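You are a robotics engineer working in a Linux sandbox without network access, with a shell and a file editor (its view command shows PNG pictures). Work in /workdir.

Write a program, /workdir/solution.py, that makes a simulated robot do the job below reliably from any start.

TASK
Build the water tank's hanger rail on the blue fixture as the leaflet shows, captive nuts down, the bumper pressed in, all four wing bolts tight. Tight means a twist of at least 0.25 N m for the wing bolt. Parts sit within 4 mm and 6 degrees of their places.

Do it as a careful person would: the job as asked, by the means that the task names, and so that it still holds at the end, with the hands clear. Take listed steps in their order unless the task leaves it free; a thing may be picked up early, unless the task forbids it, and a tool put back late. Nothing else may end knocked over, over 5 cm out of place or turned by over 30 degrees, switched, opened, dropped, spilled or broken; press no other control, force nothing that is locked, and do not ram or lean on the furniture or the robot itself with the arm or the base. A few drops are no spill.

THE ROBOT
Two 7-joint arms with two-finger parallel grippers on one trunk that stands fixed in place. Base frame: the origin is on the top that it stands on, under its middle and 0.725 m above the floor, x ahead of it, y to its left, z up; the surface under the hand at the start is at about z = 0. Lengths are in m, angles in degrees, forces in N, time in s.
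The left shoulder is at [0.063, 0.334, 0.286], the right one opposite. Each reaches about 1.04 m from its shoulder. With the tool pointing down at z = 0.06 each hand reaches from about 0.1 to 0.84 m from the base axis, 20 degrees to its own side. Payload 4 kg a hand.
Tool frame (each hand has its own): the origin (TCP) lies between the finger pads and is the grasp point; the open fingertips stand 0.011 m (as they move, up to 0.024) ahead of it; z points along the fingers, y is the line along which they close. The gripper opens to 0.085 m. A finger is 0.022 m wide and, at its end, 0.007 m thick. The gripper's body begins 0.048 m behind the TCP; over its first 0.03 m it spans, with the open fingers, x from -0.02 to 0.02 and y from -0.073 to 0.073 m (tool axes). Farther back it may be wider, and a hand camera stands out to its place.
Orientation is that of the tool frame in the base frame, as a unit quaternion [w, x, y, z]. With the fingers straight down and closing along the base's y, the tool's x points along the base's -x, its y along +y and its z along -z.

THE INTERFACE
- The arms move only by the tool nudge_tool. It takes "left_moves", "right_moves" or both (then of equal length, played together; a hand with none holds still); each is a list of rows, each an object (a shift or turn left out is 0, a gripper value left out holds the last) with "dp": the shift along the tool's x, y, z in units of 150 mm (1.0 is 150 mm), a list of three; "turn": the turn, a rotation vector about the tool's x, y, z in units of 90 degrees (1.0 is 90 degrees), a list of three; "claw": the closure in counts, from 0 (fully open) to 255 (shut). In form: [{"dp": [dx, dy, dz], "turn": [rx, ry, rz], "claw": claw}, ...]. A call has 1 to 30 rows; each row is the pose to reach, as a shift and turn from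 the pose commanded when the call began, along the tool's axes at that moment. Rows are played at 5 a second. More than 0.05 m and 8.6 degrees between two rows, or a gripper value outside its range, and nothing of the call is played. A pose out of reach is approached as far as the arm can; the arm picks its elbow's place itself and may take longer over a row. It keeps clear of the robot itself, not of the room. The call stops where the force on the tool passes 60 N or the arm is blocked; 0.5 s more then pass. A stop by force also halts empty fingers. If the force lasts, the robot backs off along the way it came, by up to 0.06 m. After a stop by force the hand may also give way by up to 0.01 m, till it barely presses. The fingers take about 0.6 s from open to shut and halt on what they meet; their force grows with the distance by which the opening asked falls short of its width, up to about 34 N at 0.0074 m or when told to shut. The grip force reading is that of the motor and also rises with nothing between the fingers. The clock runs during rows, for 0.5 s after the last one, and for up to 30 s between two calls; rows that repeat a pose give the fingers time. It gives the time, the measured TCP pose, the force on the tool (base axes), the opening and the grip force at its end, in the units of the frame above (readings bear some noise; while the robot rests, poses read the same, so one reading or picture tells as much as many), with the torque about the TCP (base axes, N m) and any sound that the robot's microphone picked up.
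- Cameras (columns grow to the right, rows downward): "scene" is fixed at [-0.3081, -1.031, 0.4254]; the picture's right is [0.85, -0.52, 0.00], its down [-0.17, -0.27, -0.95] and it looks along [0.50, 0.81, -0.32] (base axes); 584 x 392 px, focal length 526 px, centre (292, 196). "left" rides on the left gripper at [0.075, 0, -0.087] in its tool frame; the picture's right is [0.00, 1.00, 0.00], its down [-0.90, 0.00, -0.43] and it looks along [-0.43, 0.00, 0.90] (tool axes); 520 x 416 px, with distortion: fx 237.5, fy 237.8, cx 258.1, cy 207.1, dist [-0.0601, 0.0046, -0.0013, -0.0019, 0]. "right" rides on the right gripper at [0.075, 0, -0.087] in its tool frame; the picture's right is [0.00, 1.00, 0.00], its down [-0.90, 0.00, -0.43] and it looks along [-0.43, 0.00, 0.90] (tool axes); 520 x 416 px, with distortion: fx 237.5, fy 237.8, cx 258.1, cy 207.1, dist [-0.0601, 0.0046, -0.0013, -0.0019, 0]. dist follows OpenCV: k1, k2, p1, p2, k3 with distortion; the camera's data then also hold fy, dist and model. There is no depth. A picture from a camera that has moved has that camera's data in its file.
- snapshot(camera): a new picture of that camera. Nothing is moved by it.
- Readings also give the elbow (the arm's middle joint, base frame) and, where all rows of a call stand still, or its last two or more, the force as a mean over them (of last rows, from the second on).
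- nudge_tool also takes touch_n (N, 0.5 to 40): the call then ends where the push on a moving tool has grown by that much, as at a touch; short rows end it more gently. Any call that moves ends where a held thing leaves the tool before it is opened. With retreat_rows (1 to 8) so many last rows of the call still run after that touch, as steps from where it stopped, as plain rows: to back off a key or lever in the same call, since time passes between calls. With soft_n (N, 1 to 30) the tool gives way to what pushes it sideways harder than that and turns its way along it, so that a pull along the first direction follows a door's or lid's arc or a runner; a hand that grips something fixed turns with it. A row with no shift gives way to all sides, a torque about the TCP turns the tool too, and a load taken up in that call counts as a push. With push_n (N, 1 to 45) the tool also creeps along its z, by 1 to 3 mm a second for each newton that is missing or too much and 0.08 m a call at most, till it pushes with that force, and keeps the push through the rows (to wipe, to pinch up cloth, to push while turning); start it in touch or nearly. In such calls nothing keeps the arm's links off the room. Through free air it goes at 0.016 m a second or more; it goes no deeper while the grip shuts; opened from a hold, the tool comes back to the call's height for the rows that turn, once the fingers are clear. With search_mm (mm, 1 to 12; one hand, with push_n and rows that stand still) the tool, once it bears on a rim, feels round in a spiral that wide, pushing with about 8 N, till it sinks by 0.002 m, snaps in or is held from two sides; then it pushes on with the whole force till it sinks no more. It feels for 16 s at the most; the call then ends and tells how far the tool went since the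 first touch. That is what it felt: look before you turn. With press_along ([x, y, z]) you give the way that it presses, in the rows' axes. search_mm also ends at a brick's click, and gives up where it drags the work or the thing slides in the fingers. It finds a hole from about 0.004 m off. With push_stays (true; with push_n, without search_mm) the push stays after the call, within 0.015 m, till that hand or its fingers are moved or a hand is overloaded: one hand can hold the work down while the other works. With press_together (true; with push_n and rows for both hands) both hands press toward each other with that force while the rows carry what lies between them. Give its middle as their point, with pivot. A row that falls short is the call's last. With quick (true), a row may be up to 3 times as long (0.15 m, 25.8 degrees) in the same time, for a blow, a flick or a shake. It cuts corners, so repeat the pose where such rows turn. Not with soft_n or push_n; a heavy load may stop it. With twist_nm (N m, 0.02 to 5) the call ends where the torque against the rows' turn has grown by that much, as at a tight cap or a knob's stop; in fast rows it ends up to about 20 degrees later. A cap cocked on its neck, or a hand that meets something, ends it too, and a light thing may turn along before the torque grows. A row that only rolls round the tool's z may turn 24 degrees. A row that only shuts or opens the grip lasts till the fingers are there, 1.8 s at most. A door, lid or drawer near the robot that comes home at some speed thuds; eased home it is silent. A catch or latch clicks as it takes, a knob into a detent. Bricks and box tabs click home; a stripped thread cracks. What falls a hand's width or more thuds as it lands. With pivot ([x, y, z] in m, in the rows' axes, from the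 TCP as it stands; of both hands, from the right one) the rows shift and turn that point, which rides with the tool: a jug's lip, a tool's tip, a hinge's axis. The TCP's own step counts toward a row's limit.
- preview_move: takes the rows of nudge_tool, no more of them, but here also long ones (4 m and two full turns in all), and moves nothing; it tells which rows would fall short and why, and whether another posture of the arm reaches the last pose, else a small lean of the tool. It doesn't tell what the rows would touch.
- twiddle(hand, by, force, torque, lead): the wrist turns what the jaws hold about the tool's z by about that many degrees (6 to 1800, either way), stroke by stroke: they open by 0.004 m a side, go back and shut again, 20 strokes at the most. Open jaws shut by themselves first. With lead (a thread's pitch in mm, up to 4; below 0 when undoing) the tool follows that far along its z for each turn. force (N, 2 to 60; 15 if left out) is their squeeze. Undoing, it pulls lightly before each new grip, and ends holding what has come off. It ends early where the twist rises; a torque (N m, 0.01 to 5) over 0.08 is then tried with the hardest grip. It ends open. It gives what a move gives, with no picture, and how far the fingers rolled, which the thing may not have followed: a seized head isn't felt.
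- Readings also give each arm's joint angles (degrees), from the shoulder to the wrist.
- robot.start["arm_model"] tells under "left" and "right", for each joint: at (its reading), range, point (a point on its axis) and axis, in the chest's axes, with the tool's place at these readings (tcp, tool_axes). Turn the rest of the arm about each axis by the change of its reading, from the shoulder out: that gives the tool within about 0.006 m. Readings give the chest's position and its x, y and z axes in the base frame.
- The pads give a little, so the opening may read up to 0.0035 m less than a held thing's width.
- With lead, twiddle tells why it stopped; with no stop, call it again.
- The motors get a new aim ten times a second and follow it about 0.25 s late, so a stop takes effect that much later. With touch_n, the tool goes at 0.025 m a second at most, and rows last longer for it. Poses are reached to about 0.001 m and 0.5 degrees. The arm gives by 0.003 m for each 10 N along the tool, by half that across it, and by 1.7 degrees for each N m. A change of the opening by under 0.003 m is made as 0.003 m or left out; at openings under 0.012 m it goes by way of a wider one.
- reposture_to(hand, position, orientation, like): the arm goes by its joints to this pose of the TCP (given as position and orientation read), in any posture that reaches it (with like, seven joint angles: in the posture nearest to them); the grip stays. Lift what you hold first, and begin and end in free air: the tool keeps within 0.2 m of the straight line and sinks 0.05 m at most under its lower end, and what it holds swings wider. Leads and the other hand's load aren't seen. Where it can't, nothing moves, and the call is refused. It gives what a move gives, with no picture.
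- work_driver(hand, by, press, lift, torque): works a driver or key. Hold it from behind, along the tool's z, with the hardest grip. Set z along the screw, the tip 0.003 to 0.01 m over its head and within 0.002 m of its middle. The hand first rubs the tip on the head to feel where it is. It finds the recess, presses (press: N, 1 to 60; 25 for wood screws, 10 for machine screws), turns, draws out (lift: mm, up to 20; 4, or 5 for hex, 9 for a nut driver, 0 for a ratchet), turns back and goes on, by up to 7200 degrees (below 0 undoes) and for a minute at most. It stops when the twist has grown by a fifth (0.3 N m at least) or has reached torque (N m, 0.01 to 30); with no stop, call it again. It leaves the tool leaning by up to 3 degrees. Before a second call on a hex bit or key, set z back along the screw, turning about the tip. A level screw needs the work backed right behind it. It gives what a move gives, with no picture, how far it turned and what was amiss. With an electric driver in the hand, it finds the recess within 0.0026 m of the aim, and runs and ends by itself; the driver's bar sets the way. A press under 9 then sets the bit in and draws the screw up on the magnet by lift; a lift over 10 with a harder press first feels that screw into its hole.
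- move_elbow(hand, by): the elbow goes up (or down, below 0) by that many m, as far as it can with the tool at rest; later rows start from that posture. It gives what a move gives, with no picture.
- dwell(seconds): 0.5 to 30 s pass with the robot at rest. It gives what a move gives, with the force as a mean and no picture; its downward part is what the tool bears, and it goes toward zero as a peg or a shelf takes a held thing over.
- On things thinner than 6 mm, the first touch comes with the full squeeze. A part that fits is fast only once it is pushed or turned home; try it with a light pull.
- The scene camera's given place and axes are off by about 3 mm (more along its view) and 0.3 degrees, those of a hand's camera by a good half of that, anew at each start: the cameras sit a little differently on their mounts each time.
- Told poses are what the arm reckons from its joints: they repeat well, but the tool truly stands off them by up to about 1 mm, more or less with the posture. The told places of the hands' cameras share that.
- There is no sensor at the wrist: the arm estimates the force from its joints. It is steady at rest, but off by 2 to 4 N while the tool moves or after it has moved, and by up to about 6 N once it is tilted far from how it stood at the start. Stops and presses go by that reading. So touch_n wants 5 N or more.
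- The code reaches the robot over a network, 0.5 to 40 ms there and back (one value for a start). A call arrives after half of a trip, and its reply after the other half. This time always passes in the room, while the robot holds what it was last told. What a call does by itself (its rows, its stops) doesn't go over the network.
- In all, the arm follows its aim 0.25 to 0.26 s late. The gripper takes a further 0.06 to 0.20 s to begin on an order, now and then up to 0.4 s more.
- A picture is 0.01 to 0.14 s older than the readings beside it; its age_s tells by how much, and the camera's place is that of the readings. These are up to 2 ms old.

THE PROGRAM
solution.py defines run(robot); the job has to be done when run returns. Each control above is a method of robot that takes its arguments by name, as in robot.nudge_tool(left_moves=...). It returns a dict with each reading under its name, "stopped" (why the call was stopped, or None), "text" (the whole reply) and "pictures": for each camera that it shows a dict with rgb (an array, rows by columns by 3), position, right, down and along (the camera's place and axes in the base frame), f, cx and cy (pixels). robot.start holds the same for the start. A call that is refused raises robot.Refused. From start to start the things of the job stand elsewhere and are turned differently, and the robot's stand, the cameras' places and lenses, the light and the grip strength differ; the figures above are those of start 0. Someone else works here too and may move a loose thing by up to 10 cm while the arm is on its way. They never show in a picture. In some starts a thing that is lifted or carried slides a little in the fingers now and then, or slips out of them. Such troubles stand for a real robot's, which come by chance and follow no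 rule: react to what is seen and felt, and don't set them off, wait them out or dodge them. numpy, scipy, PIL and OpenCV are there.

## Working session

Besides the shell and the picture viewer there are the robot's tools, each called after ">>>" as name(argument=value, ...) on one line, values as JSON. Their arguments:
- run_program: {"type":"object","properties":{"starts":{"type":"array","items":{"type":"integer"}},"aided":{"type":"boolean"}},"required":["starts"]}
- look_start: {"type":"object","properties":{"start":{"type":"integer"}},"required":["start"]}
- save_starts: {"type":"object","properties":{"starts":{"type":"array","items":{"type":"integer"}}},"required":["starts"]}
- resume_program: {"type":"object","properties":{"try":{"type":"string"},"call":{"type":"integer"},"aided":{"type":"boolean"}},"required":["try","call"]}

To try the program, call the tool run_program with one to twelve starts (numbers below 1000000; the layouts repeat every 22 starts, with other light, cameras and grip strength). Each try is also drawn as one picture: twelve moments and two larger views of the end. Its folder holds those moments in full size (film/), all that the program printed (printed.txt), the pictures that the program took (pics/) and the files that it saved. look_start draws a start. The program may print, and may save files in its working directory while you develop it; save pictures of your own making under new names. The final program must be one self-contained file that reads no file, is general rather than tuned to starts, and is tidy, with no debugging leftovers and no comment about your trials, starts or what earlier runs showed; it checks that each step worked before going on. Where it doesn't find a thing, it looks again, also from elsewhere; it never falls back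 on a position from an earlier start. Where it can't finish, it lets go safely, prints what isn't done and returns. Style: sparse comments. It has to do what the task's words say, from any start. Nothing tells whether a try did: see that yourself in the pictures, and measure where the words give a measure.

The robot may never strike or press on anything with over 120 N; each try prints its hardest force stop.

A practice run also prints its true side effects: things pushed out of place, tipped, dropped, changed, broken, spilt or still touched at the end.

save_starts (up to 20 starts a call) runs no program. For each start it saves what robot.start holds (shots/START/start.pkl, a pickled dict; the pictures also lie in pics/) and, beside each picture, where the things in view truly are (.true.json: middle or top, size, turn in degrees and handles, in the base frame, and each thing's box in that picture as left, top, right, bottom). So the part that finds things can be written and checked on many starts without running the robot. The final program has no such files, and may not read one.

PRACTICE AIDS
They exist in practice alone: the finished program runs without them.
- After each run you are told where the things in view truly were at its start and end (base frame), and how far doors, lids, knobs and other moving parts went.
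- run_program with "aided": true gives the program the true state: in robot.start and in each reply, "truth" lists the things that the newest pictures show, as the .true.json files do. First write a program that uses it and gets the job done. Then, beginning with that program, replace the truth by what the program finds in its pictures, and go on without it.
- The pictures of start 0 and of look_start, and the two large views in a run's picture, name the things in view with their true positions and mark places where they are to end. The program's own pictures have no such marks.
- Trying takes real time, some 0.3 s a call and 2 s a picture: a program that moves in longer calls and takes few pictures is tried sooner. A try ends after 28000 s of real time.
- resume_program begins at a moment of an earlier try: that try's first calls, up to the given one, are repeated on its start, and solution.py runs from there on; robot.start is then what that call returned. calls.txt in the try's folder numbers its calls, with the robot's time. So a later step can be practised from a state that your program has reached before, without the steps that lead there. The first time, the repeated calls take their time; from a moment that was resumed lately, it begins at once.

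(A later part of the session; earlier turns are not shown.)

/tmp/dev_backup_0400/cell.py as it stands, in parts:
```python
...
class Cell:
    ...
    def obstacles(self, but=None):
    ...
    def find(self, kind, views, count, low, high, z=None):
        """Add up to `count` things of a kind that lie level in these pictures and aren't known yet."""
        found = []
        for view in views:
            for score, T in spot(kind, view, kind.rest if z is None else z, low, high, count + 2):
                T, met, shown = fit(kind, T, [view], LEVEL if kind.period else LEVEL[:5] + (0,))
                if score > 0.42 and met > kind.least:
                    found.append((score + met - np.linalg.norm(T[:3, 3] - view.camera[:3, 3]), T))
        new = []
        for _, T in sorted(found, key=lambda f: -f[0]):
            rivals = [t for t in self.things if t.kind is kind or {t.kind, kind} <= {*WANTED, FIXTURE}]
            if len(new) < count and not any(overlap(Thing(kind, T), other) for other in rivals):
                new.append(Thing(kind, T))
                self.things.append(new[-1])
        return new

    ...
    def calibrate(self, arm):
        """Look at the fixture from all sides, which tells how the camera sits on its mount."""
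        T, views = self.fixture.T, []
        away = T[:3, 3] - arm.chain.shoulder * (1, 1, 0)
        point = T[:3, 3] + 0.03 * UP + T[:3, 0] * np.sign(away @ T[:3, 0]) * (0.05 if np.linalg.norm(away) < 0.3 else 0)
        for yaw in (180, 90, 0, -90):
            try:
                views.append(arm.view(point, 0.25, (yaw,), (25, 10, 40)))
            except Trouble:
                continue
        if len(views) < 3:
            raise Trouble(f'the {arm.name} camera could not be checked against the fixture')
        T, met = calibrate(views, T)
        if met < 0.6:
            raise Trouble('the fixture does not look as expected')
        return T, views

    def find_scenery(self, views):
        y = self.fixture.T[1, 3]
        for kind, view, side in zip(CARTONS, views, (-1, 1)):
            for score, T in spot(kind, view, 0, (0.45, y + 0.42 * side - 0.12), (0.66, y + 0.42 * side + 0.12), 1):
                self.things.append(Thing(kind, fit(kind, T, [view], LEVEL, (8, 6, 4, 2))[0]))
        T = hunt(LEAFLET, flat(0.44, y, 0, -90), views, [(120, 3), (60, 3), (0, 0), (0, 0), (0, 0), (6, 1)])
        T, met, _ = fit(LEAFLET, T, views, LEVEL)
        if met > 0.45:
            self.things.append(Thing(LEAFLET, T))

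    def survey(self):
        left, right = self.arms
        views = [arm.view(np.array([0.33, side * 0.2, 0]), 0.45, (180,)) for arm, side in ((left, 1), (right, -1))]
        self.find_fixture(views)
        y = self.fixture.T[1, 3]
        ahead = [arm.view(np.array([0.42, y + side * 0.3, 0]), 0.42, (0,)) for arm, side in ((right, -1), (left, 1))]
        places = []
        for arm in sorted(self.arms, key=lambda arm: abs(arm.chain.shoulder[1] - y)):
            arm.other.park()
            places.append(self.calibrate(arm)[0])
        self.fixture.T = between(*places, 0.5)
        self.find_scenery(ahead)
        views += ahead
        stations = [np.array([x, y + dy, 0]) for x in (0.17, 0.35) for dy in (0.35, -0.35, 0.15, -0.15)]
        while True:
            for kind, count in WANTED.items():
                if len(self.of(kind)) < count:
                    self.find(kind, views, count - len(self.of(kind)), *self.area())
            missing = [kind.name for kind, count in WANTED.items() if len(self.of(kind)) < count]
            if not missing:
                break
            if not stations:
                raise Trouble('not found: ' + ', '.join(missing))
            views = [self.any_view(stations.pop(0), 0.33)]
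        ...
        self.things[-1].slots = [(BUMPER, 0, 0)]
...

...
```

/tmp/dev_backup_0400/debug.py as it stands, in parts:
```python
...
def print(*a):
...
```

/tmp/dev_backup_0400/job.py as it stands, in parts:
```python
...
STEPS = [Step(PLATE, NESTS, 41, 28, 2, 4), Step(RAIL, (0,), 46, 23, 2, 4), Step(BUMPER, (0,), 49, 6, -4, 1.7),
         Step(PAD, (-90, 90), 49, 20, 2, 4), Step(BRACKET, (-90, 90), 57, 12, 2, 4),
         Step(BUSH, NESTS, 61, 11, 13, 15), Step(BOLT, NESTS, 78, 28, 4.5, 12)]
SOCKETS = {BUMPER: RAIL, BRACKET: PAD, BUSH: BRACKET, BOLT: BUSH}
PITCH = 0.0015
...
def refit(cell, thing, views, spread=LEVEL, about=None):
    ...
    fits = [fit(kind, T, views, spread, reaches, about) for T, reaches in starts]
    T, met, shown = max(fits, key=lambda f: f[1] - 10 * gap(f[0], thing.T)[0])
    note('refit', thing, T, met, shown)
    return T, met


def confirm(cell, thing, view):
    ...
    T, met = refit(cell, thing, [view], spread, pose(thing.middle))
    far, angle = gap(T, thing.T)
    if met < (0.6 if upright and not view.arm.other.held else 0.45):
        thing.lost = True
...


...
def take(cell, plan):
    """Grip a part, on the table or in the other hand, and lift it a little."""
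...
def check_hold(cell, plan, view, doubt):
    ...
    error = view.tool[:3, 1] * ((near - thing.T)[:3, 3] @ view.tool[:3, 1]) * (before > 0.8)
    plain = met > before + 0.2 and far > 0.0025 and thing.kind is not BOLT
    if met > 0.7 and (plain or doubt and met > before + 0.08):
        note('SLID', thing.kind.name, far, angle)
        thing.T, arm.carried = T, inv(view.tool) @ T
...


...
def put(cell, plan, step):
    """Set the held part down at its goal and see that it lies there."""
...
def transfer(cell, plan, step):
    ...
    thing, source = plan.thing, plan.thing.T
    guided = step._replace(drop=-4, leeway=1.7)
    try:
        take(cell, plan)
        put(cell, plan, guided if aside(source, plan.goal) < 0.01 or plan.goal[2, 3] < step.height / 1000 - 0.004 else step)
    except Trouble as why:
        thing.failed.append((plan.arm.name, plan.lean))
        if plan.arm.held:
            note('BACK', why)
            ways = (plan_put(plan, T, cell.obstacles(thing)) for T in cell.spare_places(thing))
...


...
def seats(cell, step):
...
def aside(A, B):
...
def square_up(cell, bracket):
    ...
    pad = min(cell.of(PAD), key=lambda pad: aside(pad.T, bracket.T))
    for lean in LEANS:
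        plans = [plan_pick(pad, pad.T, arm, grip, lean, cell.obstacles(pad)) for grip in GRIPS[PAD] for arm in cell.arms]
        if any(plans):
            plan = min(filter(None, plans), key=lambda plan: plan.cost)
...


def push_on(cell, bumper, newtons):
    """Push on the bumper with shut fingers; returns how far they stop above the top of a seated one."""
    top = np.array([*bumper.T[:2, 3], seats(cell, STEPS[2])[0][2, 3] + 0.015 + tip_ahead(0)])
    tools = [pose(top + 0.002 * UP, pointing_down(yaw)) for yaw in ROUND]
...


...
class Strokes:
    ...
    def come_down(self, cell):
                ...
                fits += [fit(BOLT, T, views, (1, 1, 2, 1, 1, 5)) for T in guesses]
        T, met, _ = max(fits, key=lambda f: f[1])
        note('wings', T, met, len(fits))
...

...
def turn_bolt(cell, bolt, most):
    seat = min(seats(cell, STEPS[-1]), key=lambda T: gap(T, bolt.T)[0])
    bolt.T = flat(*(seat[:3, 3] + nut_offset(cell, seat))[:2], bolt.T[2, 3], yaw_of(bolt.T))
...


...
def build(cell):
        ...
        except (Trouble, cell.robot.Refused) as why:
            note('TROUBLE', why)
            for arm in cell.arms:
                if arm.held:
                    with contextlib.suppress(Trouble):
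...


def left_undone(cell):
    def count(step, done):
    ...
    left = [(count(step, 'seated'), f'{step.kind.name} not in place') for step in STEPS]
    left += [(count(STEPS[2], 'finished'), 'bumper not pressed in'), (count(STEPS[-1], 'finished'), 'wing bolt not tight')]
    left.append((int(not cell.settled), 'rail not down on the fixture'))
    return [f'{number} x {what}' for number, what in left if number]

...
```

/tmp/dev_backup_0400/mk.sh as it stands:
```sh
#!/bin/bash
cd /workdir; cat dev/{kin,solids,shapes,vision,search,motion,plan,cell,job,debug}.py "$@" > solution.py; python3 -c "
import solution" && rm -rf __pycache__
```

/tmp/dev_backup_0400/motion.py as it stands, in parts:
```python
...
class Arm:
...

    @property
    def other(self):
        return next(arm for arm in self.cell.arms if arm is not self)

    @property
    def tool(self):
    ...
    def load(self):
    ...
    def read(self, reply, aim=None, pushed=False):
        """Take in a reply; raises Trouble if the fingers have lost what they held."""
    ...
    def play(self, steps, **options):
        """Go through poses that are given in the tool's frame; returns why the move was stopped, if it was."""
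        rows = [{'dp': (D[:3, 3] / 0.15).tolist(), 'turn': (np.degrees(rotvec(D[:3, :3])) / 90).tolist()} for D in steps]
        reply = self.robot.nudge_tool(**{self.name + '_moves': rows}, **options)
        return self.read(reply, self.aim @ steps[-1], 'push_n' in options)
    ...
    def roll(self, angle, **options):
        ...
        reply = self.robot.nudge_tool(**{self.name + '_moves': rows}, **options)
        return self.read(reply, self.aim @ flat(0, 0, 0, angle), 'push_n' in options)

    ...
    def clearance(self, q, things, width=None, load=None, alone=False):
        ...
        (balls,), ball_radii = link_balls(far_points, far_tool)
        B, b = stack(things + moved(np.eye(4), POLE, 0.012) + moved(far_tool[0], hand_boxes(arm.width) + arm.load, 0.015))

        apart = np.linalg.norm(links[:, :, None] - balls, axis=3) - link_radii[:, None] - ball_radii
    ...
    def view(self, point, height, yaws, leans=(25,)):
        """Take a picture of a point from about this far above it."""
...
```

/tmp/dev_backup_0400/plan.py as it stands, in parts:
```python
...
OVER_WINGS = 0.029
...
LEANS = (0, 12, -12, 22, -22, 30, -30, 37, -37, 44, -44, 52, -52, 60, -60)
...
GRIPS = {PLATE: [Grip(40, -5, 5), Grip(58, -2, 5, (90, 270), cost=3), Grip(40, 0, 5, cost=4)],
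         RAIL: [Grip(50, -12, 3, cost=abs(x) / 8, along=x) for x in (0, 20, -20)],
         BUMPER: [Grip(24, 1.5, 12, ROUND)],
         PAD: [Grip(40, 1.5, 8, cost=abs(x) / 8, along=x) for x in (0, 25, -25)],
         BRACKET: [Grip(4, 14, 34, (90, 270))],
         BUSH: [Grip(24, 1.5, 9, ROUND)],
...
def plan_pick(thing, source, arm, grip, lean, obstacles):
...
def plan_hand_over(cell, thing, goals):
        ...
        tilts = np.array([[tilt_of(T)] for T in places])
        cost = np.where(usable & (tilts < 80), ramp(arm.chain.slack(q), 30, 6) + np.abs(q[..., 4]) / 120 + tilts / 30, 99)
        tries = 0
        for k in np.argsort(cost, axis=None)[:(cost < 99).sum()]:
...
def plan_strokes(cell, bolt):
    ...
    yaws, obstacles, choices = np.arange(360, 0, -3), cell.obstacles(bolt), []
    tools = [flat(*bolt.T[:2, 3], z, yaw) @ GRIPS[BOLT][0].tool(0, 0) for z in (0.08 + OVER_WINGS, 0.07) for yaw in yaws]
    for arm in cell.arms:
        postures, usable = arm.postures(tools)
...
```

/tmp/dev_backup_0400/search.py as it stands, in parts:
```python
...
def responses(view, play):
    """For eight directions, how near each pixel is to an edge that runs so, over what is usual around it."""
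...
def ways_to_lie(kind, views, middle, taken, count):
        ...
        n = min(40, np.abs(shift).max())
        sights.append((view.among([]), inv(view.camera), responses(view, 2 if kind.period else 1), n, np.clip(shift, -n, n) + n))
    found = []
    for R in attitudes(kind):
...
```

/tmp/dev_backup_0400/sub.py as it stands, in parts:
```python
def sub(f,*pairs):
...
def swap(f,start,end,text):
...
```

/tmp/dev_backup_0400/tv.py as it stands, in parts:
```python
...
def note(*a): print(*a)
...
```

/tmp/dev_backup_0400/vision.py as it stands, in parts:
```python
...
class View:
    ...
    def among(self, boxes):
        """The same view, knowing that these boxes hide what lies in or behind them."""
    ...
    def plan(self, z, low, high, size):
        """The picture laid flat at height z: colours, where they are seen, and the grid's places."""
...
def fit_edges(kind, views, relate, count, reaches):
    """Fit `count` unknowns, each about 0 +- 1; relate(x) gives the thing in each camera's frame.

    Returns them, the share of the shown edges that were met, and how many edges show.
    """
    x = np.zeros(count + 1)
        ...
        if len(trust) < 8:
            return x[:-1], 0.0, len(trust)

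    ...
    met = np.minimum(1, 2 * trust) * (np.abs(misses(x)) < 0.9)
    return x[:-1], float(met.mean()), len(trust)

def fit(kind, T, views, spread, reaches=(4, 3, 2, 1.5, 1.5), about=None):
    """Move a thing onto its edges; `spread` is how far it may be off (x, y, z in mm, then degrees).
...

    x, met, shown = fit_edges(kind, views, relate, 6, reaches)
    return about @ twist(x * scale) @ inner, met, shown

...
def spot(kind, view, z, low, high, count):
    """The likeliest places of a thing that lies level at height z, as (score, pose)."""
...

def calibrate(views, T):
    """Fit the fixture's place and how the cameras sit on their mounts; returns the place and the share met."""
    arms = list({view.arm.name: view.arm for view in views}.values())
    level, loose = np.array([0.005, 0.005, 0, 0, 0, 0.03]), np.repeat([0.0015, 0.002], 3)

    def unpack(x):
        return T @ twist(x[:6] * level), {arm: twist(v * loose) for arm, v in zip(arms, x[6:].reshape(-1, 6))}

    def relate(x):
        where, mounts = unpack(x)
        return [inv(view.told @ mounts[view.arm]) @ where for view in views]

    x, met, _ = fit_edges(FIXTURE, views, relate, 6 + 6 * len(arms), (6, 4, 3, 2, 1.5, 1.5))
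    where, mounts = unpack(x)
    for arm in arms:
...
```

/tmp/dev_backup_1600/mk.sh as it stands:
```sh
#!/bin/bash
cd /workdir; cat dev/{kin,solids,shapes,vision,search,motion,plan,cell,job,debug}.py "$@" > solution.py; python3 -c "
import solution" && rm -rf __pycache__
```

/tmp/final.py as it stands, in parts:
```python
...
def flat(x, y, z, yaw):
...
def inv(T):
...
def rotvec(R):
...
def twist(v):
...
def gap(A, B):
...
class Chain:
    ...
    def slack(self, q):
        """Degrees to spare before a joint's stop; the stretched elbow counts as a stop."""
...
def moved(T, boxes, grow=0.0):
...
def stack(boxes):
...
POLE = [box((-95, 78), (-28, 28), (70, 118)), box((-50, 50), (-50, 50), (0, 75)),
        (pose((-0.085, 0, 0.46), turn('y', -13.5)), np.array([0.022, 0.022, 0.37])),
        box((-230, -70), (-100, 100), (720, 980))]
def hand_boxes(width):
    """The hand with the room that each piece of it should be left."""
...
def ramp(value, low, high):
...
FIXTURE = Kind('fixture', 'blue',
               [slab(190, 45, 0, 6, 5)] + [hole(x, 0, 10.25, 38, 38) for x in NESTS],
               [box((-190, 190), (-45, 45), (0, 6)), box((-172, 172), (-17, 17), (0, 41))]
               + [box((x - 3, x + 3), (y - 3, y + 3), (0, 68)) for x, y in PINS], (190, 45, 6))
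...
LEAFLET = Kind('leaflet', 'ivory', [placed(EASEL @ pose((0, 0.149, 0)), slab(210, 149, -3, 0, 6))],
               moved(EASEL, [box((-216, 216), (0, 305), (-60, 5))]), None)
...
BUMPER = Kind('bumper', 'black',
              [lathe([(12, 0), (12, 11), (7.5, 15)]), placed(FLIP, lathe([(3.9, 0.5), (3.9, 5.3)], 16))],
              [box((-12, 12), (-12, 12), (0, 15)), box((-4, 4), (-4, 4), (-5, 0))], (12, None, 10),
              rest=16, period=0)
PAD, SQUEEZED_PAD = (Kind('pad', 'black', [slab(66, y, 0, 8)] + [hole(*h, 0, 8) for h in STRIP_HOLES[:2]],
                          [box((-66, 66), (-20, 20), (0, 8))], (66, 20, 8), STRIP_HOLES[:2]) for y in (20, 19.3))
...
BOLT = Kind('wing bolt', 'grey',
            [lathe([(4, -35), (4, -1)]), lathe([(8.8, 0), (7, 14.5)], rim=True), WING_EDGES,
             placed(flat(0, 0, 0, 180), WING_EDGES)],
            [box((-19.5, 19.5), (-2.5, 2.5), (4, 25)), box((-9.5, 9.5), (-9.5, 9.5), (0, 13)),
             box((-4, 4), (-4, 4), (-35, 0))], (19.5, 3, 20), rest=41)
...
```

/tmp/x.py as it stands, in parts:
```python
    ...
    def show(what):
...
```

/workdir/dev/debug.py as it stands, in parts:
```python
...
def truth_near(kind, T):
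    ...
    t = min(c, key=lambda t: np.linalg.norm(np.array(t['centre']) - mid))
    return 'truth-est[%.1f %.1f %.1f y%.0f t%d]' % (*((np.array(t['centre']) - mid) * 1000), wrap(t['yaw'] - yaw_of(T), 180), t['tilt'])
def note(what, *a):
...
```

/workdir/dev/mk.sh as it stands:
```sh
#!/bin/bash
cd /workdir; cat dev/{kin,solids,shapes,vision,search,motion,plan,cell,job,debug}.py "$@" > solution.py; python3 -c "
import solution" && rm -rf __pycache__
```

```bash
cd /workdir; python3 - <<'E'
exec(open('/workdir/dev/sub.py').read())
sub('job.py',
 ("T, met, shown = max(fits, key=lambda f: f[1] - 10 * gap(f[0], thing.T)[0])\n    note('refit', thing, T, met, shown)",
  "T, met = max(fits, key=lambda f: f[1] - 10 * gap(f[0], thing.T)[0])\n    note('refit', thing, T, met, 0)"),
 ("    far, angle = gap(T, thing.T)\n    error =", "    error ="),
 ("plain = met > before + 0.2 and far > 0.0025 and", "plain = met > before + 0.2 and gap(T, thing.T)[0] > 0.0025 and"),
 ("note('SLID', thing.kind.name, far, angle)", "note('SLID', thing.kind.name, *gap(T, thing.T))"),
 ("""    guided = step._replace(drop=-4, leeway=1.7)
    try:
        take(cell, plan)
        put(cell, plan, guided if aside(source, plan.goal) < 0.01 or plan.goal[2, 3] < step.height / 1000 - 0.004 else step)
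    except Trouble as why:
""", """    guided = step._replace(drop=-4, leeway=1.7)
    unusual = aside(source, plan.goal) < 0.01 or plan.goal[2, 3] < step.height / 1000 - 0.004
    try:
        take(cell, plan)
        put(cell, plan, guided if unusual else step)
    except Trouble:
"""),
 ("note('BACK', why)", "note('BACK', traceback.format_exc().splitlines()[-1])"),
 ("""    for lean in LEANS:
        plans = [plan_pick(pad, pad.T, arm, grip, lean, cell.obstacles(pad)) for grip in GRIPS[PAD] for arm in cell.arms]
""", """    obstacles = cell.obstacles(pad)
    for lean in LEANS:
        plans = [plan_pick(pad, pad.T, arm, grip, lean, obstacles) for grip in GRIPS[PAD] for arm in cell.arms]
"""),
 ("T, met, _ = max(fits, key=lambda f: f[1])", "T, met = max(fits, key=lambda f: f[1])"),
 ("            note('TROUBLE', why)\n", "            note('TROUBLE', why)\n            print('Trying again:', why)\n"),
 ("""    left += [(count(STEPS[2], 'finished'), 'bumper not pressed in'), (count(STEPS[-1], 'finished'), 'wing bolt not tight')]
    left.append((int(not cell.settled), 'rail not down on the fixture'))
""", """    left += [(count(STEP_OF[BUMPER], 'finished'), 'bumper not pressed in'),
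             (count(STEP_OF[BOLT], 'finished'), 'wing bolt not tight'),
             (int(not cell.settled), 'rail not down on the fixture')]
"""),
 ("seats(cell, STEPS[2])", "seats(cell, STEP_OF[BUMPER])"),
 ("seats(cell, STEPS[-1])", "seats(cell, STEP_OF[BOLT])"),
 ("SOCKETS = {", "STEP_OF = {step.kind: step for step in STEPS}\nSOCKETS = {"),
)
sub('vision.py',
 ("    Returns them, the share of the shown edges that were met, and how many edges show.\n", "    Returns them and the share of the shown edges that were met.\n"),
 ("return x[:-1], 0.0, len(trust)", "return x[:-1], 0.0"),
 ("return x[:-1], float(met.mean()), len(trust)", "return x[:-1], float(met.mean())"),
 ("""    x, met, shown = fit_edges(kind, views, relate, 6, reaches)
    return about @ twist(x * scale) @ inner, met, shown""", """    x, met = fit_edges(kind, views, relate, 6, reaches)
    return about @ twist(x * scale) @ inner, met"""),
)
swap('vision.py', "def calibrate(views, T):", None, '''def calibrate(views, T):
    """Fit the fixture's place and how a camera sits on its mount; returns both and the share of edges met."""
    level, loose = np.array([0.005, 0.005, 0, 0, 0, 0.03]), np.repeat([0.0015, 0.002], 3)

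    def unpack(x):
        return T @ twist(x[:6] * level), twist(x[6:] * loose)

    def relate(x):
        where, mount = unpack(x)
        return [inv(view.told @ mount) @ where for view in views]

    x, met = fit_edges(FIXTURE, views, relate, 12, (6, 4, 3, 2, 1.5, 1.5))
    return *unpack(x), met
''')
sub('cell.py',
 ("T, met, shown = fit(kind, T, [view]", "T, met = fit(kind, T, [view]"),
 ("""        T, met = calibrate(views, T)
""", """        T, arm.mount, met = calibrate(views, T)
"""),
 ("        return T, views\n", "        return T\n"),
 ("places.append(self.calibrate(arm)[0])", "places.append(self.calibrate(arm))"),
 ("for score, T in spot(kind, view, 0,", "for _, T in spot(kind, view, 0,"),
 ("T, met, _ = fit(LEAFLET", "T, met = fit(LEAFLET"),
 ('"""Look at the fixture from all sides, which tells how the camera sits on its mount."""', '"""Look at the fixture from all sides, which tells its place and how the camera sits on its mount."""'),
)
sub('motion.py',
 ("""    @property
    def force(self):
        return np.array(self.cell.reply[self.name + '_ft_force'], float)

""", ""),
 ("""        rows = [{'dp': (D[:3, 3] / 0.15).tolist(), 'turn': (np.degrees(rotvec(D[:3, :3])) / 90).tolist()} for D in steps]
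""", """        rows = [{'dp': (D[:3, 3] / 0.15).tolist(), 'turn': (rotvec(D[:3, :3]) * 2 / np.pi).tolist()} for D in steps]
"""),
 ("return self.read(reply, self.aim @ flat(0, 0, 0, angle), 'push_n' in options)", "return self.read(reply, self.aim @ flat(0, 0, 0, angle))"),
 ("""        B, b = stack(things + moved(np.eye(4), POLE, 0.012) + moved(far_tool[0], hand_boxes(arm.width) + arm.load, 0.015))
""", """        far_hand = moved(far_tool[0], hand_boxes(arm.width) + arm.load, 0.015)
        B, b = stack(things + moved(np.eye(4), POLE, 0.012) + far_hand)
"""),
)
sub('search.py',
 ("""        sights.append((view.among([]), inv(view.camera), responses(view, 2 if kind.period else 1), n, np.clip(shift, -n, n) + n))
""", """        maps = responses(view, 2 if kind.period else 1)
        sights.append((view.among([]), inv(view.camera), maps, n, np.clip(shift, -n, n) + n))
"""))
sub('plan.py',
 ("""        cost = np.where(usable & (tilts < 80), ramp(arm.chain.slack(q), 30, 6) + np.abs(q[..., 4]) / 120 + tilts / 30, 99)
""", """        strain = ramp(arm.chain.slack(q), 30, 6) + np.abs(q[..., 4]) / 120
        cost = np.where(usable & (tilts < 80), strain + tilts / 30, 99)
"""),
 ("""    tools = [flat(*bolt.T[:2, 3], z, yaw) @ GRIPS[BOLT][0].tool(0, 0) for z in (0.08 + OVER_WINGS, 0.07) for yaw in yaws]
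""", """    hold = GRIPS[BOLT][0].tool(0, 0)
    tools = [flat(*bolt.T[:2, 3], z, yaw) @ hold for z in (0.08 + OVER_WINGS, 0.07) for yaw in yaws]
"""))
E
grep -n "fit(\|fit_edges(" dev/{vision,search,cell,job,plan}.py | grep -v "def \|refit(" | cut -c1-170; grep -n "\.force" dev/{vision,search,cell,job,plan,motion,debug}.py; python3 dev/fin.py /tmp/final.py; python3 --version
```

```text
dev/vision.py:153:    x, met = fit_edges(kind, views, relate, 6, reaches)
dev/vision.py:245:    x, met = fit_edges(FIXTURE, views, relate, 12, (6, 4, 3, 2, 1.5, 1.5))
dev/search.py:134:    return fit(kind, T, views, (4, 4, 4, 12, sway, sway * bool(kind.period)), reaches, T @ pose(kind.middle))[0]
dev/search.py:164:        level = fit(kind, level, views, (2, 2, 2 * raised, 0, 0, 3 * bool(kind.period)))[0]
dev/cell.py:78:                T, met = fit(kind, T, [view], LEVEL if kind.period else LEVEL[:5] + (0,))
dev/cell.py:122:                self.things.append(Thing(kind, fit(kind, T, [view], LEVEL, (8, 6, 4, 2))[0]))
dev/cell.py:124:        T, met = fit(LEAFLET, T, views, LEVEL)
dev/cell.py:184:        holder.T = fit(kind, holder.T, [view], LEVEL, (6, 4, 3, 2, 1.5))[0]
dev/job.py:28:    fits = [fit(kind, T, views, spread, reaches, about) for T, reaches in starts]
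dev/job.py:440:                fits += [fit(BOLT, T, views, (1, 1, 2, 1, 1, 5)) for T in guesses]
undefined set()
2153 lines
Python 3.13.15
```

```bash
cd /workdir; dev/mk.sh; tail -3 solution.py | cut -c1-100; grep -c "RESUME=" solution.py
```

```text
        _print(([o for o in OUT if o.startswith('Stopped')] + OUT[-1:])[0][-160:])
        open('out.txt', 'w').write('\n'.join(OUT) + '\n')
        pickle.dump(LOG, open('log.pkl', 'wb')); pickle.dump(POINTS, open('points.pkl', 'wb')); pick
0
```

>>> run_program(starts=[145,147,149,150,153], aided=true)

```text
start 145: the program ran to its end; ended at 1608 s after 862 calls; force stops 0; side effects: none; picture: runs/054_start145/film.png
truly, at the start (base frame, m): welded anchor plate middle [0.147, 0.175, 0.021], turned -96.0 degrees; welded anchor plate middle [0.138, 0.086, 0.021], turned -96.0 degrees; welded anchor plate middle [0.227, 0.167, 0.021], turned -96.0 degrees; welded anchor plate middle [0.218, 0.077, 0.021], turned -96.0 degrees; channel rail middle [0.344, -0.199, 0.009], turned -89.0 degrees; rubber pad middle [0.304, 0.145, 0.004], turned -90.0 degrees; strap bracket middle [0.25, -0.505, 0.017], turned -103.0 degrees; rubber pad middle [0.394, 0.094, 0.004], turned -107.0 degrees; strap bracket middle [0.368, -0.453, 0.017], turned -88.0 degrees; flanged bush middle [0.039, -0.46, 0.03], turned -66.0 degrees; flanged bush middle [0.061, -0.51, 0.03], turned -66.0 degrees; flanged bush middle [0.083, -0.559, 0.03], turned -66.0 degrees; flanged bush middle [0.105, -0.608, 0.03], turned -66.0 degrees; wing bolt middle [0.095, -0.435, 0.036], turned -66.0 degrees; wing bolt middle [0.117, -0.484, 0.036], turned -66.0 degrees; wing bolt middle [0.14, -0.534, 0.036], turned -66.0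 degrees
truly, at the end (base frame, m): channel rail middle [0.21, -0.185, 0.04], turned -90.0 degrees; rubber pad middle [0.21, -0.095, 0.053], turned -90.0 degrees; strap bracket middle [0.21, -0.275, 0.074], turned -91.0 degrees; rubber pad middle [0.209, -0.275, 0.053], turned -91.0 degrees; strap bracket middle [0.21, -0.095, 0.074], turned -90.0 degrees; flanged bush middle [0.209, -0.32, 0.06], turned -16.0 degrees; flanged bush middle [0.211, -0.23, 0.06], turned -22.0 degrees; flanged bush middle [0.21, -0.14, 0.06], turned -20.0 degrees; wing bolt middle [0.209, -0.32, 0.064], turned -72.0 degrees; wing bolt middle [0.21, -0.229, 0.064], turned -47.0 degrees; wing bolt middle [0.21, -0.14, 0.064], turned -18.0 degrees; wing bolt middle [0.211, -0.05, 0.064], turned 20.0 degrees; rubber bumper middle [0.21, -0.185, 0.054], turned 87.0 degrees; parts board middle [0.099, -0.522, 0.015], turned -66.0 degrees; carton of tank straps middle [0.565, 0.225, 0.05], turned -92.0 degrees; parts board middle [0.182, 0.126, 0.012], turned -96.0 degrees
The hanger rail is built and its bolts are tight.

start 147: the program ran to its end; ended at 1651 s after 862 calls; force stops 0; side effects: none; picture: runs/054_start147/film.png
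truly, at the start (base frame, m): welded anchor plate middle [0.142, 0.2, 0.021], turned -92.0 degrees; welded anchor plate middle [0.139, 0.11, 0.021], turned -92.0 degrees; channel rail middle [0.335, -0.217, 0.009], turned -93.0 degrees; rubber pad middle [0.277, 0.149, 0.004], turned -102.0 degrees; strap bracket middle [0.245, -0.498, 0.017], turned -85.0 degrees; rubber pad middle [0.372, 0.189, 0.004], turned -72.0 degrees; strap bracket middle [0.322, -0.49, 0.017], turned -97.0 degrees; flanged bush middle [0.05, -0.453, 0.03], turned -68.0 degrees; flanged bush middle [0.07, -0.503, 0.03], turned -68.0 degrees; flanged bush middle [0.091, -0.553, 0.03], turned -68.0 degrees; flanged bush middle [0.111, -0.603, 0.03], turned -68.0 degrees; wing bolt middle [0.107, -0.43, 0.036], turned -68.0 degrees; wing bolt middle [0.128, -0.48, 0.036], turned -68.0 degrees; wing bolt middle [0.148, -0.53, 0.036], turned -68.0 degrees; wing bolt middle [0.168, -0.58, 0.036], turned -68.0 degrees; rubber bumper middle [0.201, -0.676, 0.021], turned -107.0 degrees
truly, at the end (base frame, m): channel rail middle [0.21, -0.185, 0.04], turned -90.0 degrees; rubber pad middle [0.21, -0.094, 0.053], turned -89.0 degrees; strap bracket middle [0.21, -0.275, 0.074], turned -90.0 degrees; rubber pad middle [0.21, -0.274, 0.053], turned 90.0 degrees; strap bracket middle [0.21, -0.095, 0.074], turned -89.0 degrees; flanged bush middle [0.21, -0.32, 0.06], turned -18.0 degrees; flanged bush middle [0.21, -0.229, 0.06], turned 14.0 degrees; flanged bush middle [0.21, -0.14, 0.06], turned -54.0 degrees; wing bolt middle [0.209, -0.32, 0.064], turned -77.0 degrees; wing bolt middle [0.209, -0.23, 0.064], turned -38.0 degrees; wing bolt middle [0.209, -0.14, 0.064], turned -33.0 degrees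; rubber bumper middle [0.21, -0.185, 0.054], turned 88.0 degrees; parts board middle [0.201, -0.675, 0.008], turned -107.0 degrees; parts board middle [0.108, -0.517, 0.015], turned -68.0 degrees; carton of tank straps middle [0.565, 0.225, 0.05], turned -92.0 degrees; parts board middle [0.101, 0.157, 0.012], turned -92.0 degrees
The hanger rail is built and its bolts are tight.

start 149: the program ran to its end; ended at 1776 s after 921 calls; force stops 0; side effects: none; picture: runs/054_start149/film.png
truly, at the start (base frame, m): welded anchor plate middle [0.103, 0.196, 0.021], turned -72.0 degrees; welded anchor plate middle [0.131, 0.111, 0.021], turned -72.0 degrees; welded anchor plate middle [0.179, 0.221, 0.021], turned -72.0 degrees; welded anchor plate middle [0.207, 0.135, 0.021], turned -72.0 degrees; channel rail middle [0.325, -0.193, 0.009], turned -91.0 degrees; rubber pad middle [0.32, 0.118, 0.004], turned -78.0 degrees; strap bracket middle [0.324, -0.499, 0.017], turned -102.0 degrees; rubber pad middle [0.404, 0.156, 0.004], turned -92.0 degrees; strap bracket middle [0.446, -0.487, 0.017], turned -88.0 degrees; flanged bush middle [0.1, -0.454, 0.03], turned -64.0 degrees; flanged bush middle [0.124, -0.502, 0.03], turned -64.0 degrees; flanged bush middle [0.147, -0.551, 0.03], turned -64.0 degrees; flanged bush middle [0.17, -0.6, 0.03], turned -64.0 degrees; wing bolt middle [0.156, -0.427, 0.036], turned -64.0 degrees; wing bolt middle [0.179, -0.476, 0.036], turned -64.0 degrees; wing bolt middle [0.203, -0.524, 0.036], turned -64.0 degrees
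truly, at the end (base frame, m): channel rail middle [0.21, -0.186, 0.04], turned -90.0 degrees; rubber pad middle [0.21, -0.095, 0.053], turned -90.0 degrees; strap bracket middle [0.21, -0.275, 0.074], turned -90.0 degrees; rubber pad middle [0.209, -0.276, 0.053], turned -90.0 degrees; strap bracket middle [0.21, -0.095, 0.074], turned -91.0 degrees; flanged bush middle [0.209, -0.32, 0.06], turned 1.0 degrees; flanged bush middle [0.21, -0.23, 0.06], turned -19.0 degrees; flanged bush middle [0.21, -0.14, 0.06], turned 76.0 degrees; wing bolt middle [0.21, -0.23, 0.064], turned -51.0 degrees; wing bolt middle [0.21, -0.321, 0.064], turned -44.0 degrees; wing bolt middle [0.211, -0.141, 0.064], turned -33.0 degrees; wing bolt middle [0.211, -0.05, 0.064], turned -97.0 degrees; rubber bumper middle [0.21, -0.186, 0.054], turned -40.0 degrees; parts board middle [0.162, -0.514, 0.015], turned -64.0 degrees; parts board middle [0.305, -0.657, 0.008], turned -85.0 degrees; carton of tank straps middle [0.565, 0.225, 0.05], turned -92.0 degrees
The hanger rail is built and its bolts are tight.

start 150: the program ran to its end; ended at 1716 s after 869 calls; force stops 0; side effects: none; picture: runs/054_start150/film.png
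truly, at the start (base frame, m): welded anchor plate middle [0.093, 0.563, 0.021], turned -113.0 degrees; welded anchor plate middle [0.058, 0.48, 0.021], turned -113.0 degrees; welded anchor plate middle [0.167, 0.531, 0.021], turned -113.0 degrees; channel rail middle [0.345, 0.221, 0.009], turned -93.0 degrees; rubber pad middle [0.331, 0.56, 0.004], turned -104.0 degrees; strap bracket middle [0.313, -0.086, 0.017], turned -128.0 degrees; rubber pad middle [0.412, 0.545, 0.004], turned -82.0 degrees; strap bracket middle [0.407, -0.08, 0.017], turned -88.0 degrees; flanged bush middle [0.152, -0.058, 0.03], turned -99.0 degrees; flanged bush middle [0.144, -0.111, 0.03], turned -99.0 degrees; flanged bush middle [0.135, -0.164, 0.03], turned -99.0 degrees; flanged bush middle [0.127, -0.218, 0.03], turned -99.0 degrees; wing bolt middle [0.213, -0.067, 0.036], turned -99.0 degrees; wing bolt middle [0.205, -0.12, 0.036], turned -99.0 degrees; wing bolt middle [0.197, -0.174, 0.036], turned -99.0 degrees; wing bolt middle [0.189, -0.227, 0.036], turned -99.0 degrees
truly, at the end (base frame, m): channel rail middle [0.21, 0.214, 0.04], turned -90.0 degrees; rubber pad middle [0.211, 0.305, 0.053], turned 90.0 degrees; strap bracket middle [0.211, 0.305, 0.074], turned 90.0 degrees; rubber pad middle [0.21, 0.126, 0.053], turned 90.0 degrees; strap bracket middle [0.21, 0.125, 0.074], turned -92.0 degrees; flanged bush middle [0.21, 0.259, 0.06], turned -106.0 degrees; flanged bush middle [0.209, 0.08, 0.06], turned -78.0 degrees; flanged bush middle [0.21, 0.17, 0.06], turned -136.0 degrees; wing bolt middle [0.209, 0.259, 0.064], turned -137.0 degrees; wing bolt middle [0.209, 0.35, 0.064], turned 100.0 degrees; wing bolt middle [0.209, 0.08, 0.064], turned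 -83.0 degrees; wing bolt middle [0.21, 0.17, 0.064], turned 163.0 degrees; rubber bumper middle [0.21, 0.214, 0.054], turned 1.0 degrees; parts board middle [0.112, 0.505, 0.012], turned -113.0 degrees; carton of hose clips middle [0.565, -0.205, 0.055], turned -85.0 degrees
The hanger rail is built and its bolts are tight.

start 153: the program ran to its end; ended at 2052 s after 972 calls; force stops 0; side effects: none; picture: runs/054_start153/film.png
truly, at the start (base frame, m): welded anchor plate middle [0.071, 0.577, 0.021], turned -83.0 degrees; welded anchor plate middle [0.082, 0.488, 0.021], turned -83.0 degrees; welded anchor plate middle [0.15, 0.587, 0.021], turned -83.0 degrees; welded anchor plate middle [0.161, 0.498, 0.021], turned -83.0 degrees; channel rail middle [0.352, 0.249, 0.009], turned -97.0 degrees; rubber pad middle [0.294, 0.549, 0.004], turned -73.0 degrees; strap bracket middle [0.316, -0.097, 0.017], turned -85.0 degrees; rubber pad middle [0.4, 0.52, 0.004], turned -103.0 degrees; strap bracket middle [0.391, -0.09, 0.017], turned -79.0 degrees; flanged bush middle [0.135, -0.076, 0.03], turned -88.0 degrees; flanged bush middle [0.137, -0.129, 0.03], turned -88.0 degrees; flanged bush middle [0.139, -0.183, 0.03], turned -88.0 degrees; flanged bush middle [0.141, -0.237, 0.03], turned -88.0 degrees; wing bolt middle [0.197, -0.073, 0.036], turned -88.0 degrees; wing bolt middle [0.199, -0.127, 0.036], turned -88.0 degrees; wing bolt middle [0.201, -0.181, 0.036], turned -88.0 degrees
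truly, at the end (base frame, m): channel rail middle [0.21, 0.215, 0.04], turned -90.0 degrees; rubber pad middle [0.209, 0.125, 0.053], turned -90.0 degrees; strap bracket middle [0.21, 0.125, 0.074], turned -90.0 degrees; rubber pad middle [0.21, 0.304, 0.053], turned -90.0 degrees; strap bracket middle [0.21, 0.305, 0.074], turned -90.0 degrees; flanged bush middle [0.209, 0.08, 0.06], turned -139.0 degrees; flanged bush middle [0.21, 0.35, 0.06], turned -174.0 degrees; flanged bush middle [0.21, 0.26, 0.06], turned -128.0 degrees; flanged bush middle [0.21, 0.17, 0.06], turned -130.0 degrees; wing bolt middle [0.209, 0.26, 0.064], turned -122.0 degrees; wing bolt middle [0.21, 0.35, 0.064], turned 131.0 degrees; wing bolt middle [0.209, 0.08, 0.064], turned -55.0 degrees; wing bolt middle [0.21, 0.169, 0.064], turned -74.0 degrees; rubber bumper middle [0.21, 0.215, 0.054], turned 30.0 degrees; parts board middle [0.116, 0.538, 0.012], turned -83.0 degrees; parts board middle [0.352, -0.235, 0.008], turned -75.0 degrees
The hanger rail is built and its bolts are tight.
```

```bash
cd /workdir; for d in runs/054*; do echo "== $d"; grep "TROUBLE\|SLIP\|SLID\|BACK\|found\|draw\|relay\|wiggle\|proud\|searched\|REFUSED\|Trying" $d/out.txt | grep -v "^  c.*nudge" | sed 's/truth-est//' | cut -c1-150; done; python3 - <<'E'
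import pickle,glob
for d in sorted(glob.glob('/workdir/runs/054*')):
    T=pickle.load(open(d+'/truths.pkl','rb'))
    last={}
    for c,tr in T[-60:]:
        for t in tr:
            if 'plate' in t['name'] or 'bolt' in t['name']:
                last[(t['name'],round(t['centre'][1]/0.03))]=(c,[round(x*1000) for x in t['centre']],t['tilt'])
    print(d[-8:],[(k[0][:4],v[1][2],v[2]) for k,v in sorted(last.items())])
E
```

```text
== runs/054_start145
* [c196 p36] searched -0.0016
* [c856 p100] proud -0.0008
== runs/054_start147
* [c856 p102] proud -0.0007
== runs/054_start149
* [c85 p18] searched -0.0002
* [c208 p39] searched -0.0001
* [c227 p42] searched -0.0011
* [c356 p66] TROUBLE a bush does not lie right
Trying again: a bush does not lie right
* [c376 p72] found bush (211.6 -230.8 66.0|-0.0 t23.3) met 0.89 views 3 [0.6 0.9 0.5 y0 t24]
* [c915 p115] proud -0.0007
== runs/054_start150
* [c190 p36] searched -0.0002
* [c862 p100] proud -0.0005
== runs/054_start153
* [c62 p15] searched 0.0000
* [c182 p35] TROUBLE the fingers missed a pad
Trying again: the fingers missed a pad
* [c203 p41] found pad (301.9 632.5 1.2|106.9 t0.1) met 0.99 views 3 [1.1 0.5 -1.2 y0 t0]
* [c371 p68] SLIPPED bush (172.8 28.0 170.7|173.8 t168.7)
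* [c372 p68] TROUBLE a bush slipped from the fingers
Trying again: a bush slipped from the fingers
* [c398 p74] found bush (197.2 -11.8 10.8|-93.1 t91.4) met 0.78 views 3 [-0.3 0.3 0.2 y-78 t90]
* [c399 p74] relay bush left lean 0 grip 24 from (197.2 -11.8 10.8|-93.1 t91.4) to (209.6 80.0 61.0|14.8 t0.0) cost 1.0
* [c514 p90] SLIPPED wing bolt (201.0 -183.6 128.5|-88.8 t168.2)
* [c515 p90] TROUBLE a wing bolt slipped from the fingers
Trying again: a wing bolt slipped from the fingers
* [c536 p95] found wing bolt (158.2 -397.3 26.9|-3.7 t110.8) met 0.44 views 2 [38.1 217.5 7.3 y-84 t0]
* [c547 p98] found wing bolt (201.3 -180.4 39.6|92.1 t0.0) met 0.67 views 3 [-0.3 0.4 1.4 y-0 t0]
* [c558 p101] found wing bolt (176.5 -397.5 16.7|-171.7 t92.1) met 0.35 views 3 [29.5 217.7 19.2 y84 t0]
* [c965 p124] proud -0.0010
start145 [('weld', 37, 0), ('weld', 37, 0), ('weld', 37, 0), ('weld', 37, 0), ('wing', 64, 0), ('wing', 64, 0), ('wing', 64, 0)]
start147 [('weld', 37, 0), ('weld', 37, 0), ('wing', 64, 0), ('wing', 64, 0), ('wing', 64, 0), ('wing', 64, 0)]
start149 [('weld', 37, 0), ('weld', 37, 0), ('weld', 37, 0), ('weld', 37, 0), ('wing', 64, 0), ('wing', 64, 0), ('wing', 64, 0)]
start150 [('weld', 37, 0), ('weld', 37, 0), ('wing', 64, 0), ('wing', 64, 0), ('wing', 64, 0), ('wing', 64, 0)]
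start153 [('weld', 37, 0), ('weld', 37, 0), ('weld', 37, 0), ('weld', 37, 0), ('wing', 64, 0), ('wing', 64, 0), ('wing', 64, 0)]
```

View /workdir/runs/054_start153/film.png

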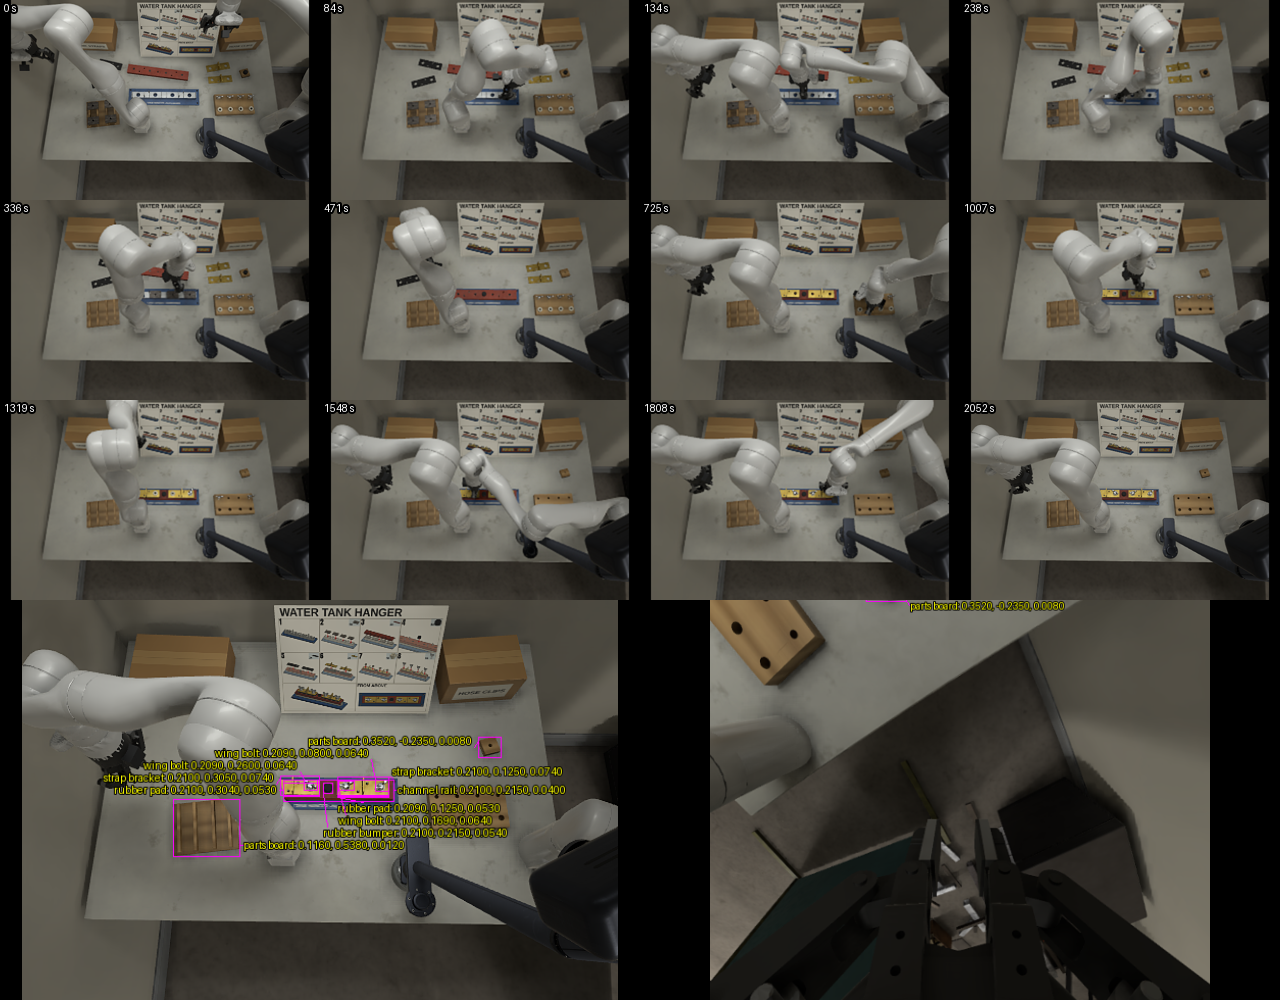

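```bash
cd /workdir; for d in runs/052* runs/054*; do echo "== $d"; awk '/\] twist/{s=s" "$5"/"substr($6,4,3)} /checkpoint/{if(s!="")print s; s=""}' $d/out.txt; done; grep -n "twist" -B8 runs/054_start145/out.txt | tail -32 | cut -c1-190
```

```text
== runs/052_start132
 0.2400/148 0.6000/164
 0.0600/140 -0.0500/144 0.7000/167
 0.0700/137 -0.1700/236 0.2600/173 0.7600/187
 0.6200/157
== runs/052_start133
 0.1400/140
 0.1200/152 0.4300/156 0.5600/172
 0.1500/152 0.4800/172 0.9800/188
 0.0200/140 0.4100/156 0.6900/168
 0.0500/140 0.5100/156
== runs/052_start134
 0.0800/137 0.2200/144 0.5400/164
 -0.0600/140 0.7300/160
 -0.0200/144 0.1100/160 0.0700/137 0.4900/164 0.6000/180
 -0.0800/131 0.4900/164 0.6900/180
== runs/052_start138
 -0.1800/153 0.7800/144
 -0.1500/155 0.1400/168 0.5000/183 0.6200/196
 -0.1600/153 -0.0700/136 0.4700/155 0.7200/181
 0.2700/155 0.4200/160 0.6400/164
== runs/054_start145
 0.5000/156 1.0300/176
 -0.0400/141 0.8800/152
 0.1200/147 0.4800/165 0.8700/180
 0.2900/161 0.7100/167
== runs/054_start147
 0.2300/156 0.2000/156 0.5200/175
 0.2600/156 0.8900/144
 0.8600/148
 0.4200/168 0.9500/179
== runs/054_start149
 -0.0300/165 0.3300/159 0.6300/165
 0.3100/143 0.1900/124 0.2100/143 0.4000/165 0.6700/175
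 0.0800/149 0.1500/143 0.6800/165
 0.2600/149 0.2600/135 0.6300/157
== runs/054_start150
 -0.0400/145 0.4100/164 0.7300/176
 0.2600/151 -0.0100/151 0.6600/168
 0.3400/145 0.6000/164
 0.0900/147 0.3800/151 0.3000/155 0.7500/172
== runs/054_start153
 -0.0600/140 0.2000/132 -0.0100/160 0.5300/173
 0.1000/140 -0.1000/152 0.7300/180
 0.4700/168 0.6300/168
 0.1100/145 0.0200/140 -0.0500/155 0.7100/173
870-  c819 t1519 nudge l  p[209.9, -320.4, 115.6] f[1.0, 0.0, 0.0] m[0.25, -0.02, 0.06] w48.4 g0  
871-  c820 t1520 nudge l  p[209.8, -320.4, 114.8] f[0.0, 0.0, 1.0] m[0.26, -0.08, 0.06] w14.3 g0  
872:  c821 t1524 nudge l {'twist_nm': 0.35} p[209.5, -319.7, 115.7] f[-0.0, -1.0, 1.0] m[0.24, 0.01, 0.16] w14.7 g1  
873-  c822 t1526 nudge l  p[209.5, -319.7, 115.6] f[0.0, -1.0, 1.0] m[0.23, 0.02, 0.13] w48.8 g0  
874-  c823 t1530 nudge l  p[209.5, -320.1, 114.6] f[1.0, 0.0, -0.0] m[0.05, 0.09, 0.06] w48.8 g0  
875-  c824 t1530 nudge l  p[209.8, -320.2, 114.2] f[0.0, 0.0, -0.0] m[0.01, 0.01, 0.09] w48.8 g0  
876-  c825 t1532 nudge l  p[209.5, -320.3, 114.2] f[1.0, 0.0, -0.0] m[0.01, 0.01, 0.1] w13.6 g0  
877:  c826 t1535 nudge l {'twist_nm': 0.35} p[209.5, -320.1, 114.7] f[-0.0, -0.0, -1.0] m[0.09, -0.02, 0.13] w14.1 g1  
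878-  c827 t1537 nudge l  p[209.5, -320.0, 114.7] f[0.0, 0.0, -1.0] m[0.11, -0.07, 0.1] w48.0 g0  
879-  c828 t1540 nudge l  p[209.2, -319.7, 114.0] f[0.0, -0.0, -0.0] m[0.27, -0.07, 0.05] w48.0 g0  
880-  c829 t1541 nudge l  p[209.3, -319.8, 114.3] f[0.0, -0.0, -0.0] m[0.23, -0.06, 0.04] w48.0 g0  
881-  c830 t1542 nudge l  p[209.3, -319.8, 113.1] f[0.0, -1.0, 0.0] m[0.29, -0.05, 0.07] w14.1 g0  
882:  c831 t1546 nudge l {'twist_nm': 0.35} p[209.4, -320.3, 113.9] f[1.0, -0.0, -1.0] m[0.18, 0.01, 0.12] w14.3 g1  
883-  c832 t1548 nudge l  p[209.4, -320.3, 113.9] f[1.0, -0.0, -1.0] m[0.18, 0.06, 0.08] w48.4 g0  
884-  c833 t1552 nudge l  p[209.3, -319.6, 113.1] f[2.0, -0.0, 0.0] m[0.17, 0.11, 0.06] w48.0 g0  
885-  c834 t1552 nudge l  p[209.3, -319.7, 113.3] f[1.0, -0.0, -0.0] m[0.18, 0.08, 0.05] w48.0 g0  
886-  c835 t1554 nudge l  p[209.3, -319.7, 113.2] f[1.0, -0.0, 0.0] m[0.2, 0.07, 0.05] w14.1 g0  
887:  c836 t1557 nudge l {'twist_nm': 0.35} p[209.5, -320.2, 113.1] f[0.0, -0.0, 0.0] m[0.22, -0.02, -0.04] w14.7 g1  
888-  c837 t1558 nudge l  p[209.5, -320.2, 113.1] f[1.0, 0.0, 0.0] m[0.17, -0.05, -0.06] w48.4 g0  
889-  c838 t1562 nudge l  p[209.3, -319.8, 112.7] f[1.0, -0.0, -0.0] m[0.26, 0.13, 0.06] w48.4 g0  
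890-  c839 t1563 nudge l  p[209.2, -320.0, 111.8] f[1.0, 0.0, -0.0] m[0.23, 0.13, 0.08] w48.4 g0  
891-  c840 t1564 nudge l  p[209.3, -320.0, 111.7] f[1.0, 0.0, -0.0] m[0.23, 0.17, 0.08] w14.3 g0  
892:  c841 t1569 nudge l {'twist_nm': 0.35} p[209.5, -320.3, 112.2] f[-0.0, 0.0, 0.0] m[0.17, 0.06, 0.06] w14.7 g1  
893-  c842 t1570 nudge l  p[209.5, -320.3, 112.2] f[0.0, 0.0, 0.0] m[0.17, 0.03, 0.03] w47.5 g0  
894-  c843 t1574 nudge l  p[209.7, -319.6, 112.0] f[-0.0, 0.0, -0.0] m[0.12, -0.17, -0.05] w47.5 g0  
895-  c844 t1575 nudge l  p[209.9, -319.5, 111.1] f[-0.0, 0.0, -0.0] m[0.17, -0.16, -0.04] w47.5 g0  
896-  c845 t1576 nudge l  p[209.9, -319.4, 111.1] f[-0.0, 0.0, 0.0] m[0.18, -0.16, -0.04] w13.6 g0  
897:  c846 t1581 nudge l {'twist_nm': 0.35} p[209.9, -320.3, 111.9] f[-0.0, -0.0, 0.0] m[0.15, 0.04, 0.76] w14.1 g32 STOP stopped in row 11 (left hand): the torque grew by the amount asked 
898-  c847 t1582 nudge l  p[210.0, -320.5, 112.1] f[0.0, -0.0, 0.0] m[0.14, -0.08, 0.29] w16.1 g11 STOP stopped in row 3 (left hand): the held thing left the tool 
899:* [c847 p100] twist 0.2900 0.0161 (210.0 -320.5 112.1|-96.5 t179.9) (209.5 -320.1 68.9|-68.6 t0.0)
900-  c848 t1583 nudge l  p[210.0, -320.7, 112.1] f[-0.0, -1.0, 1.0] m[0.24, -0.06, 0.71] w16.7 g21  
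901:* [c848 p100] twist 0.7100 0.0167 (210.0 -320.7 112.1|-100.3 t179.8) (209.5 -320.1 68.9|-68.6 t0.0)
```

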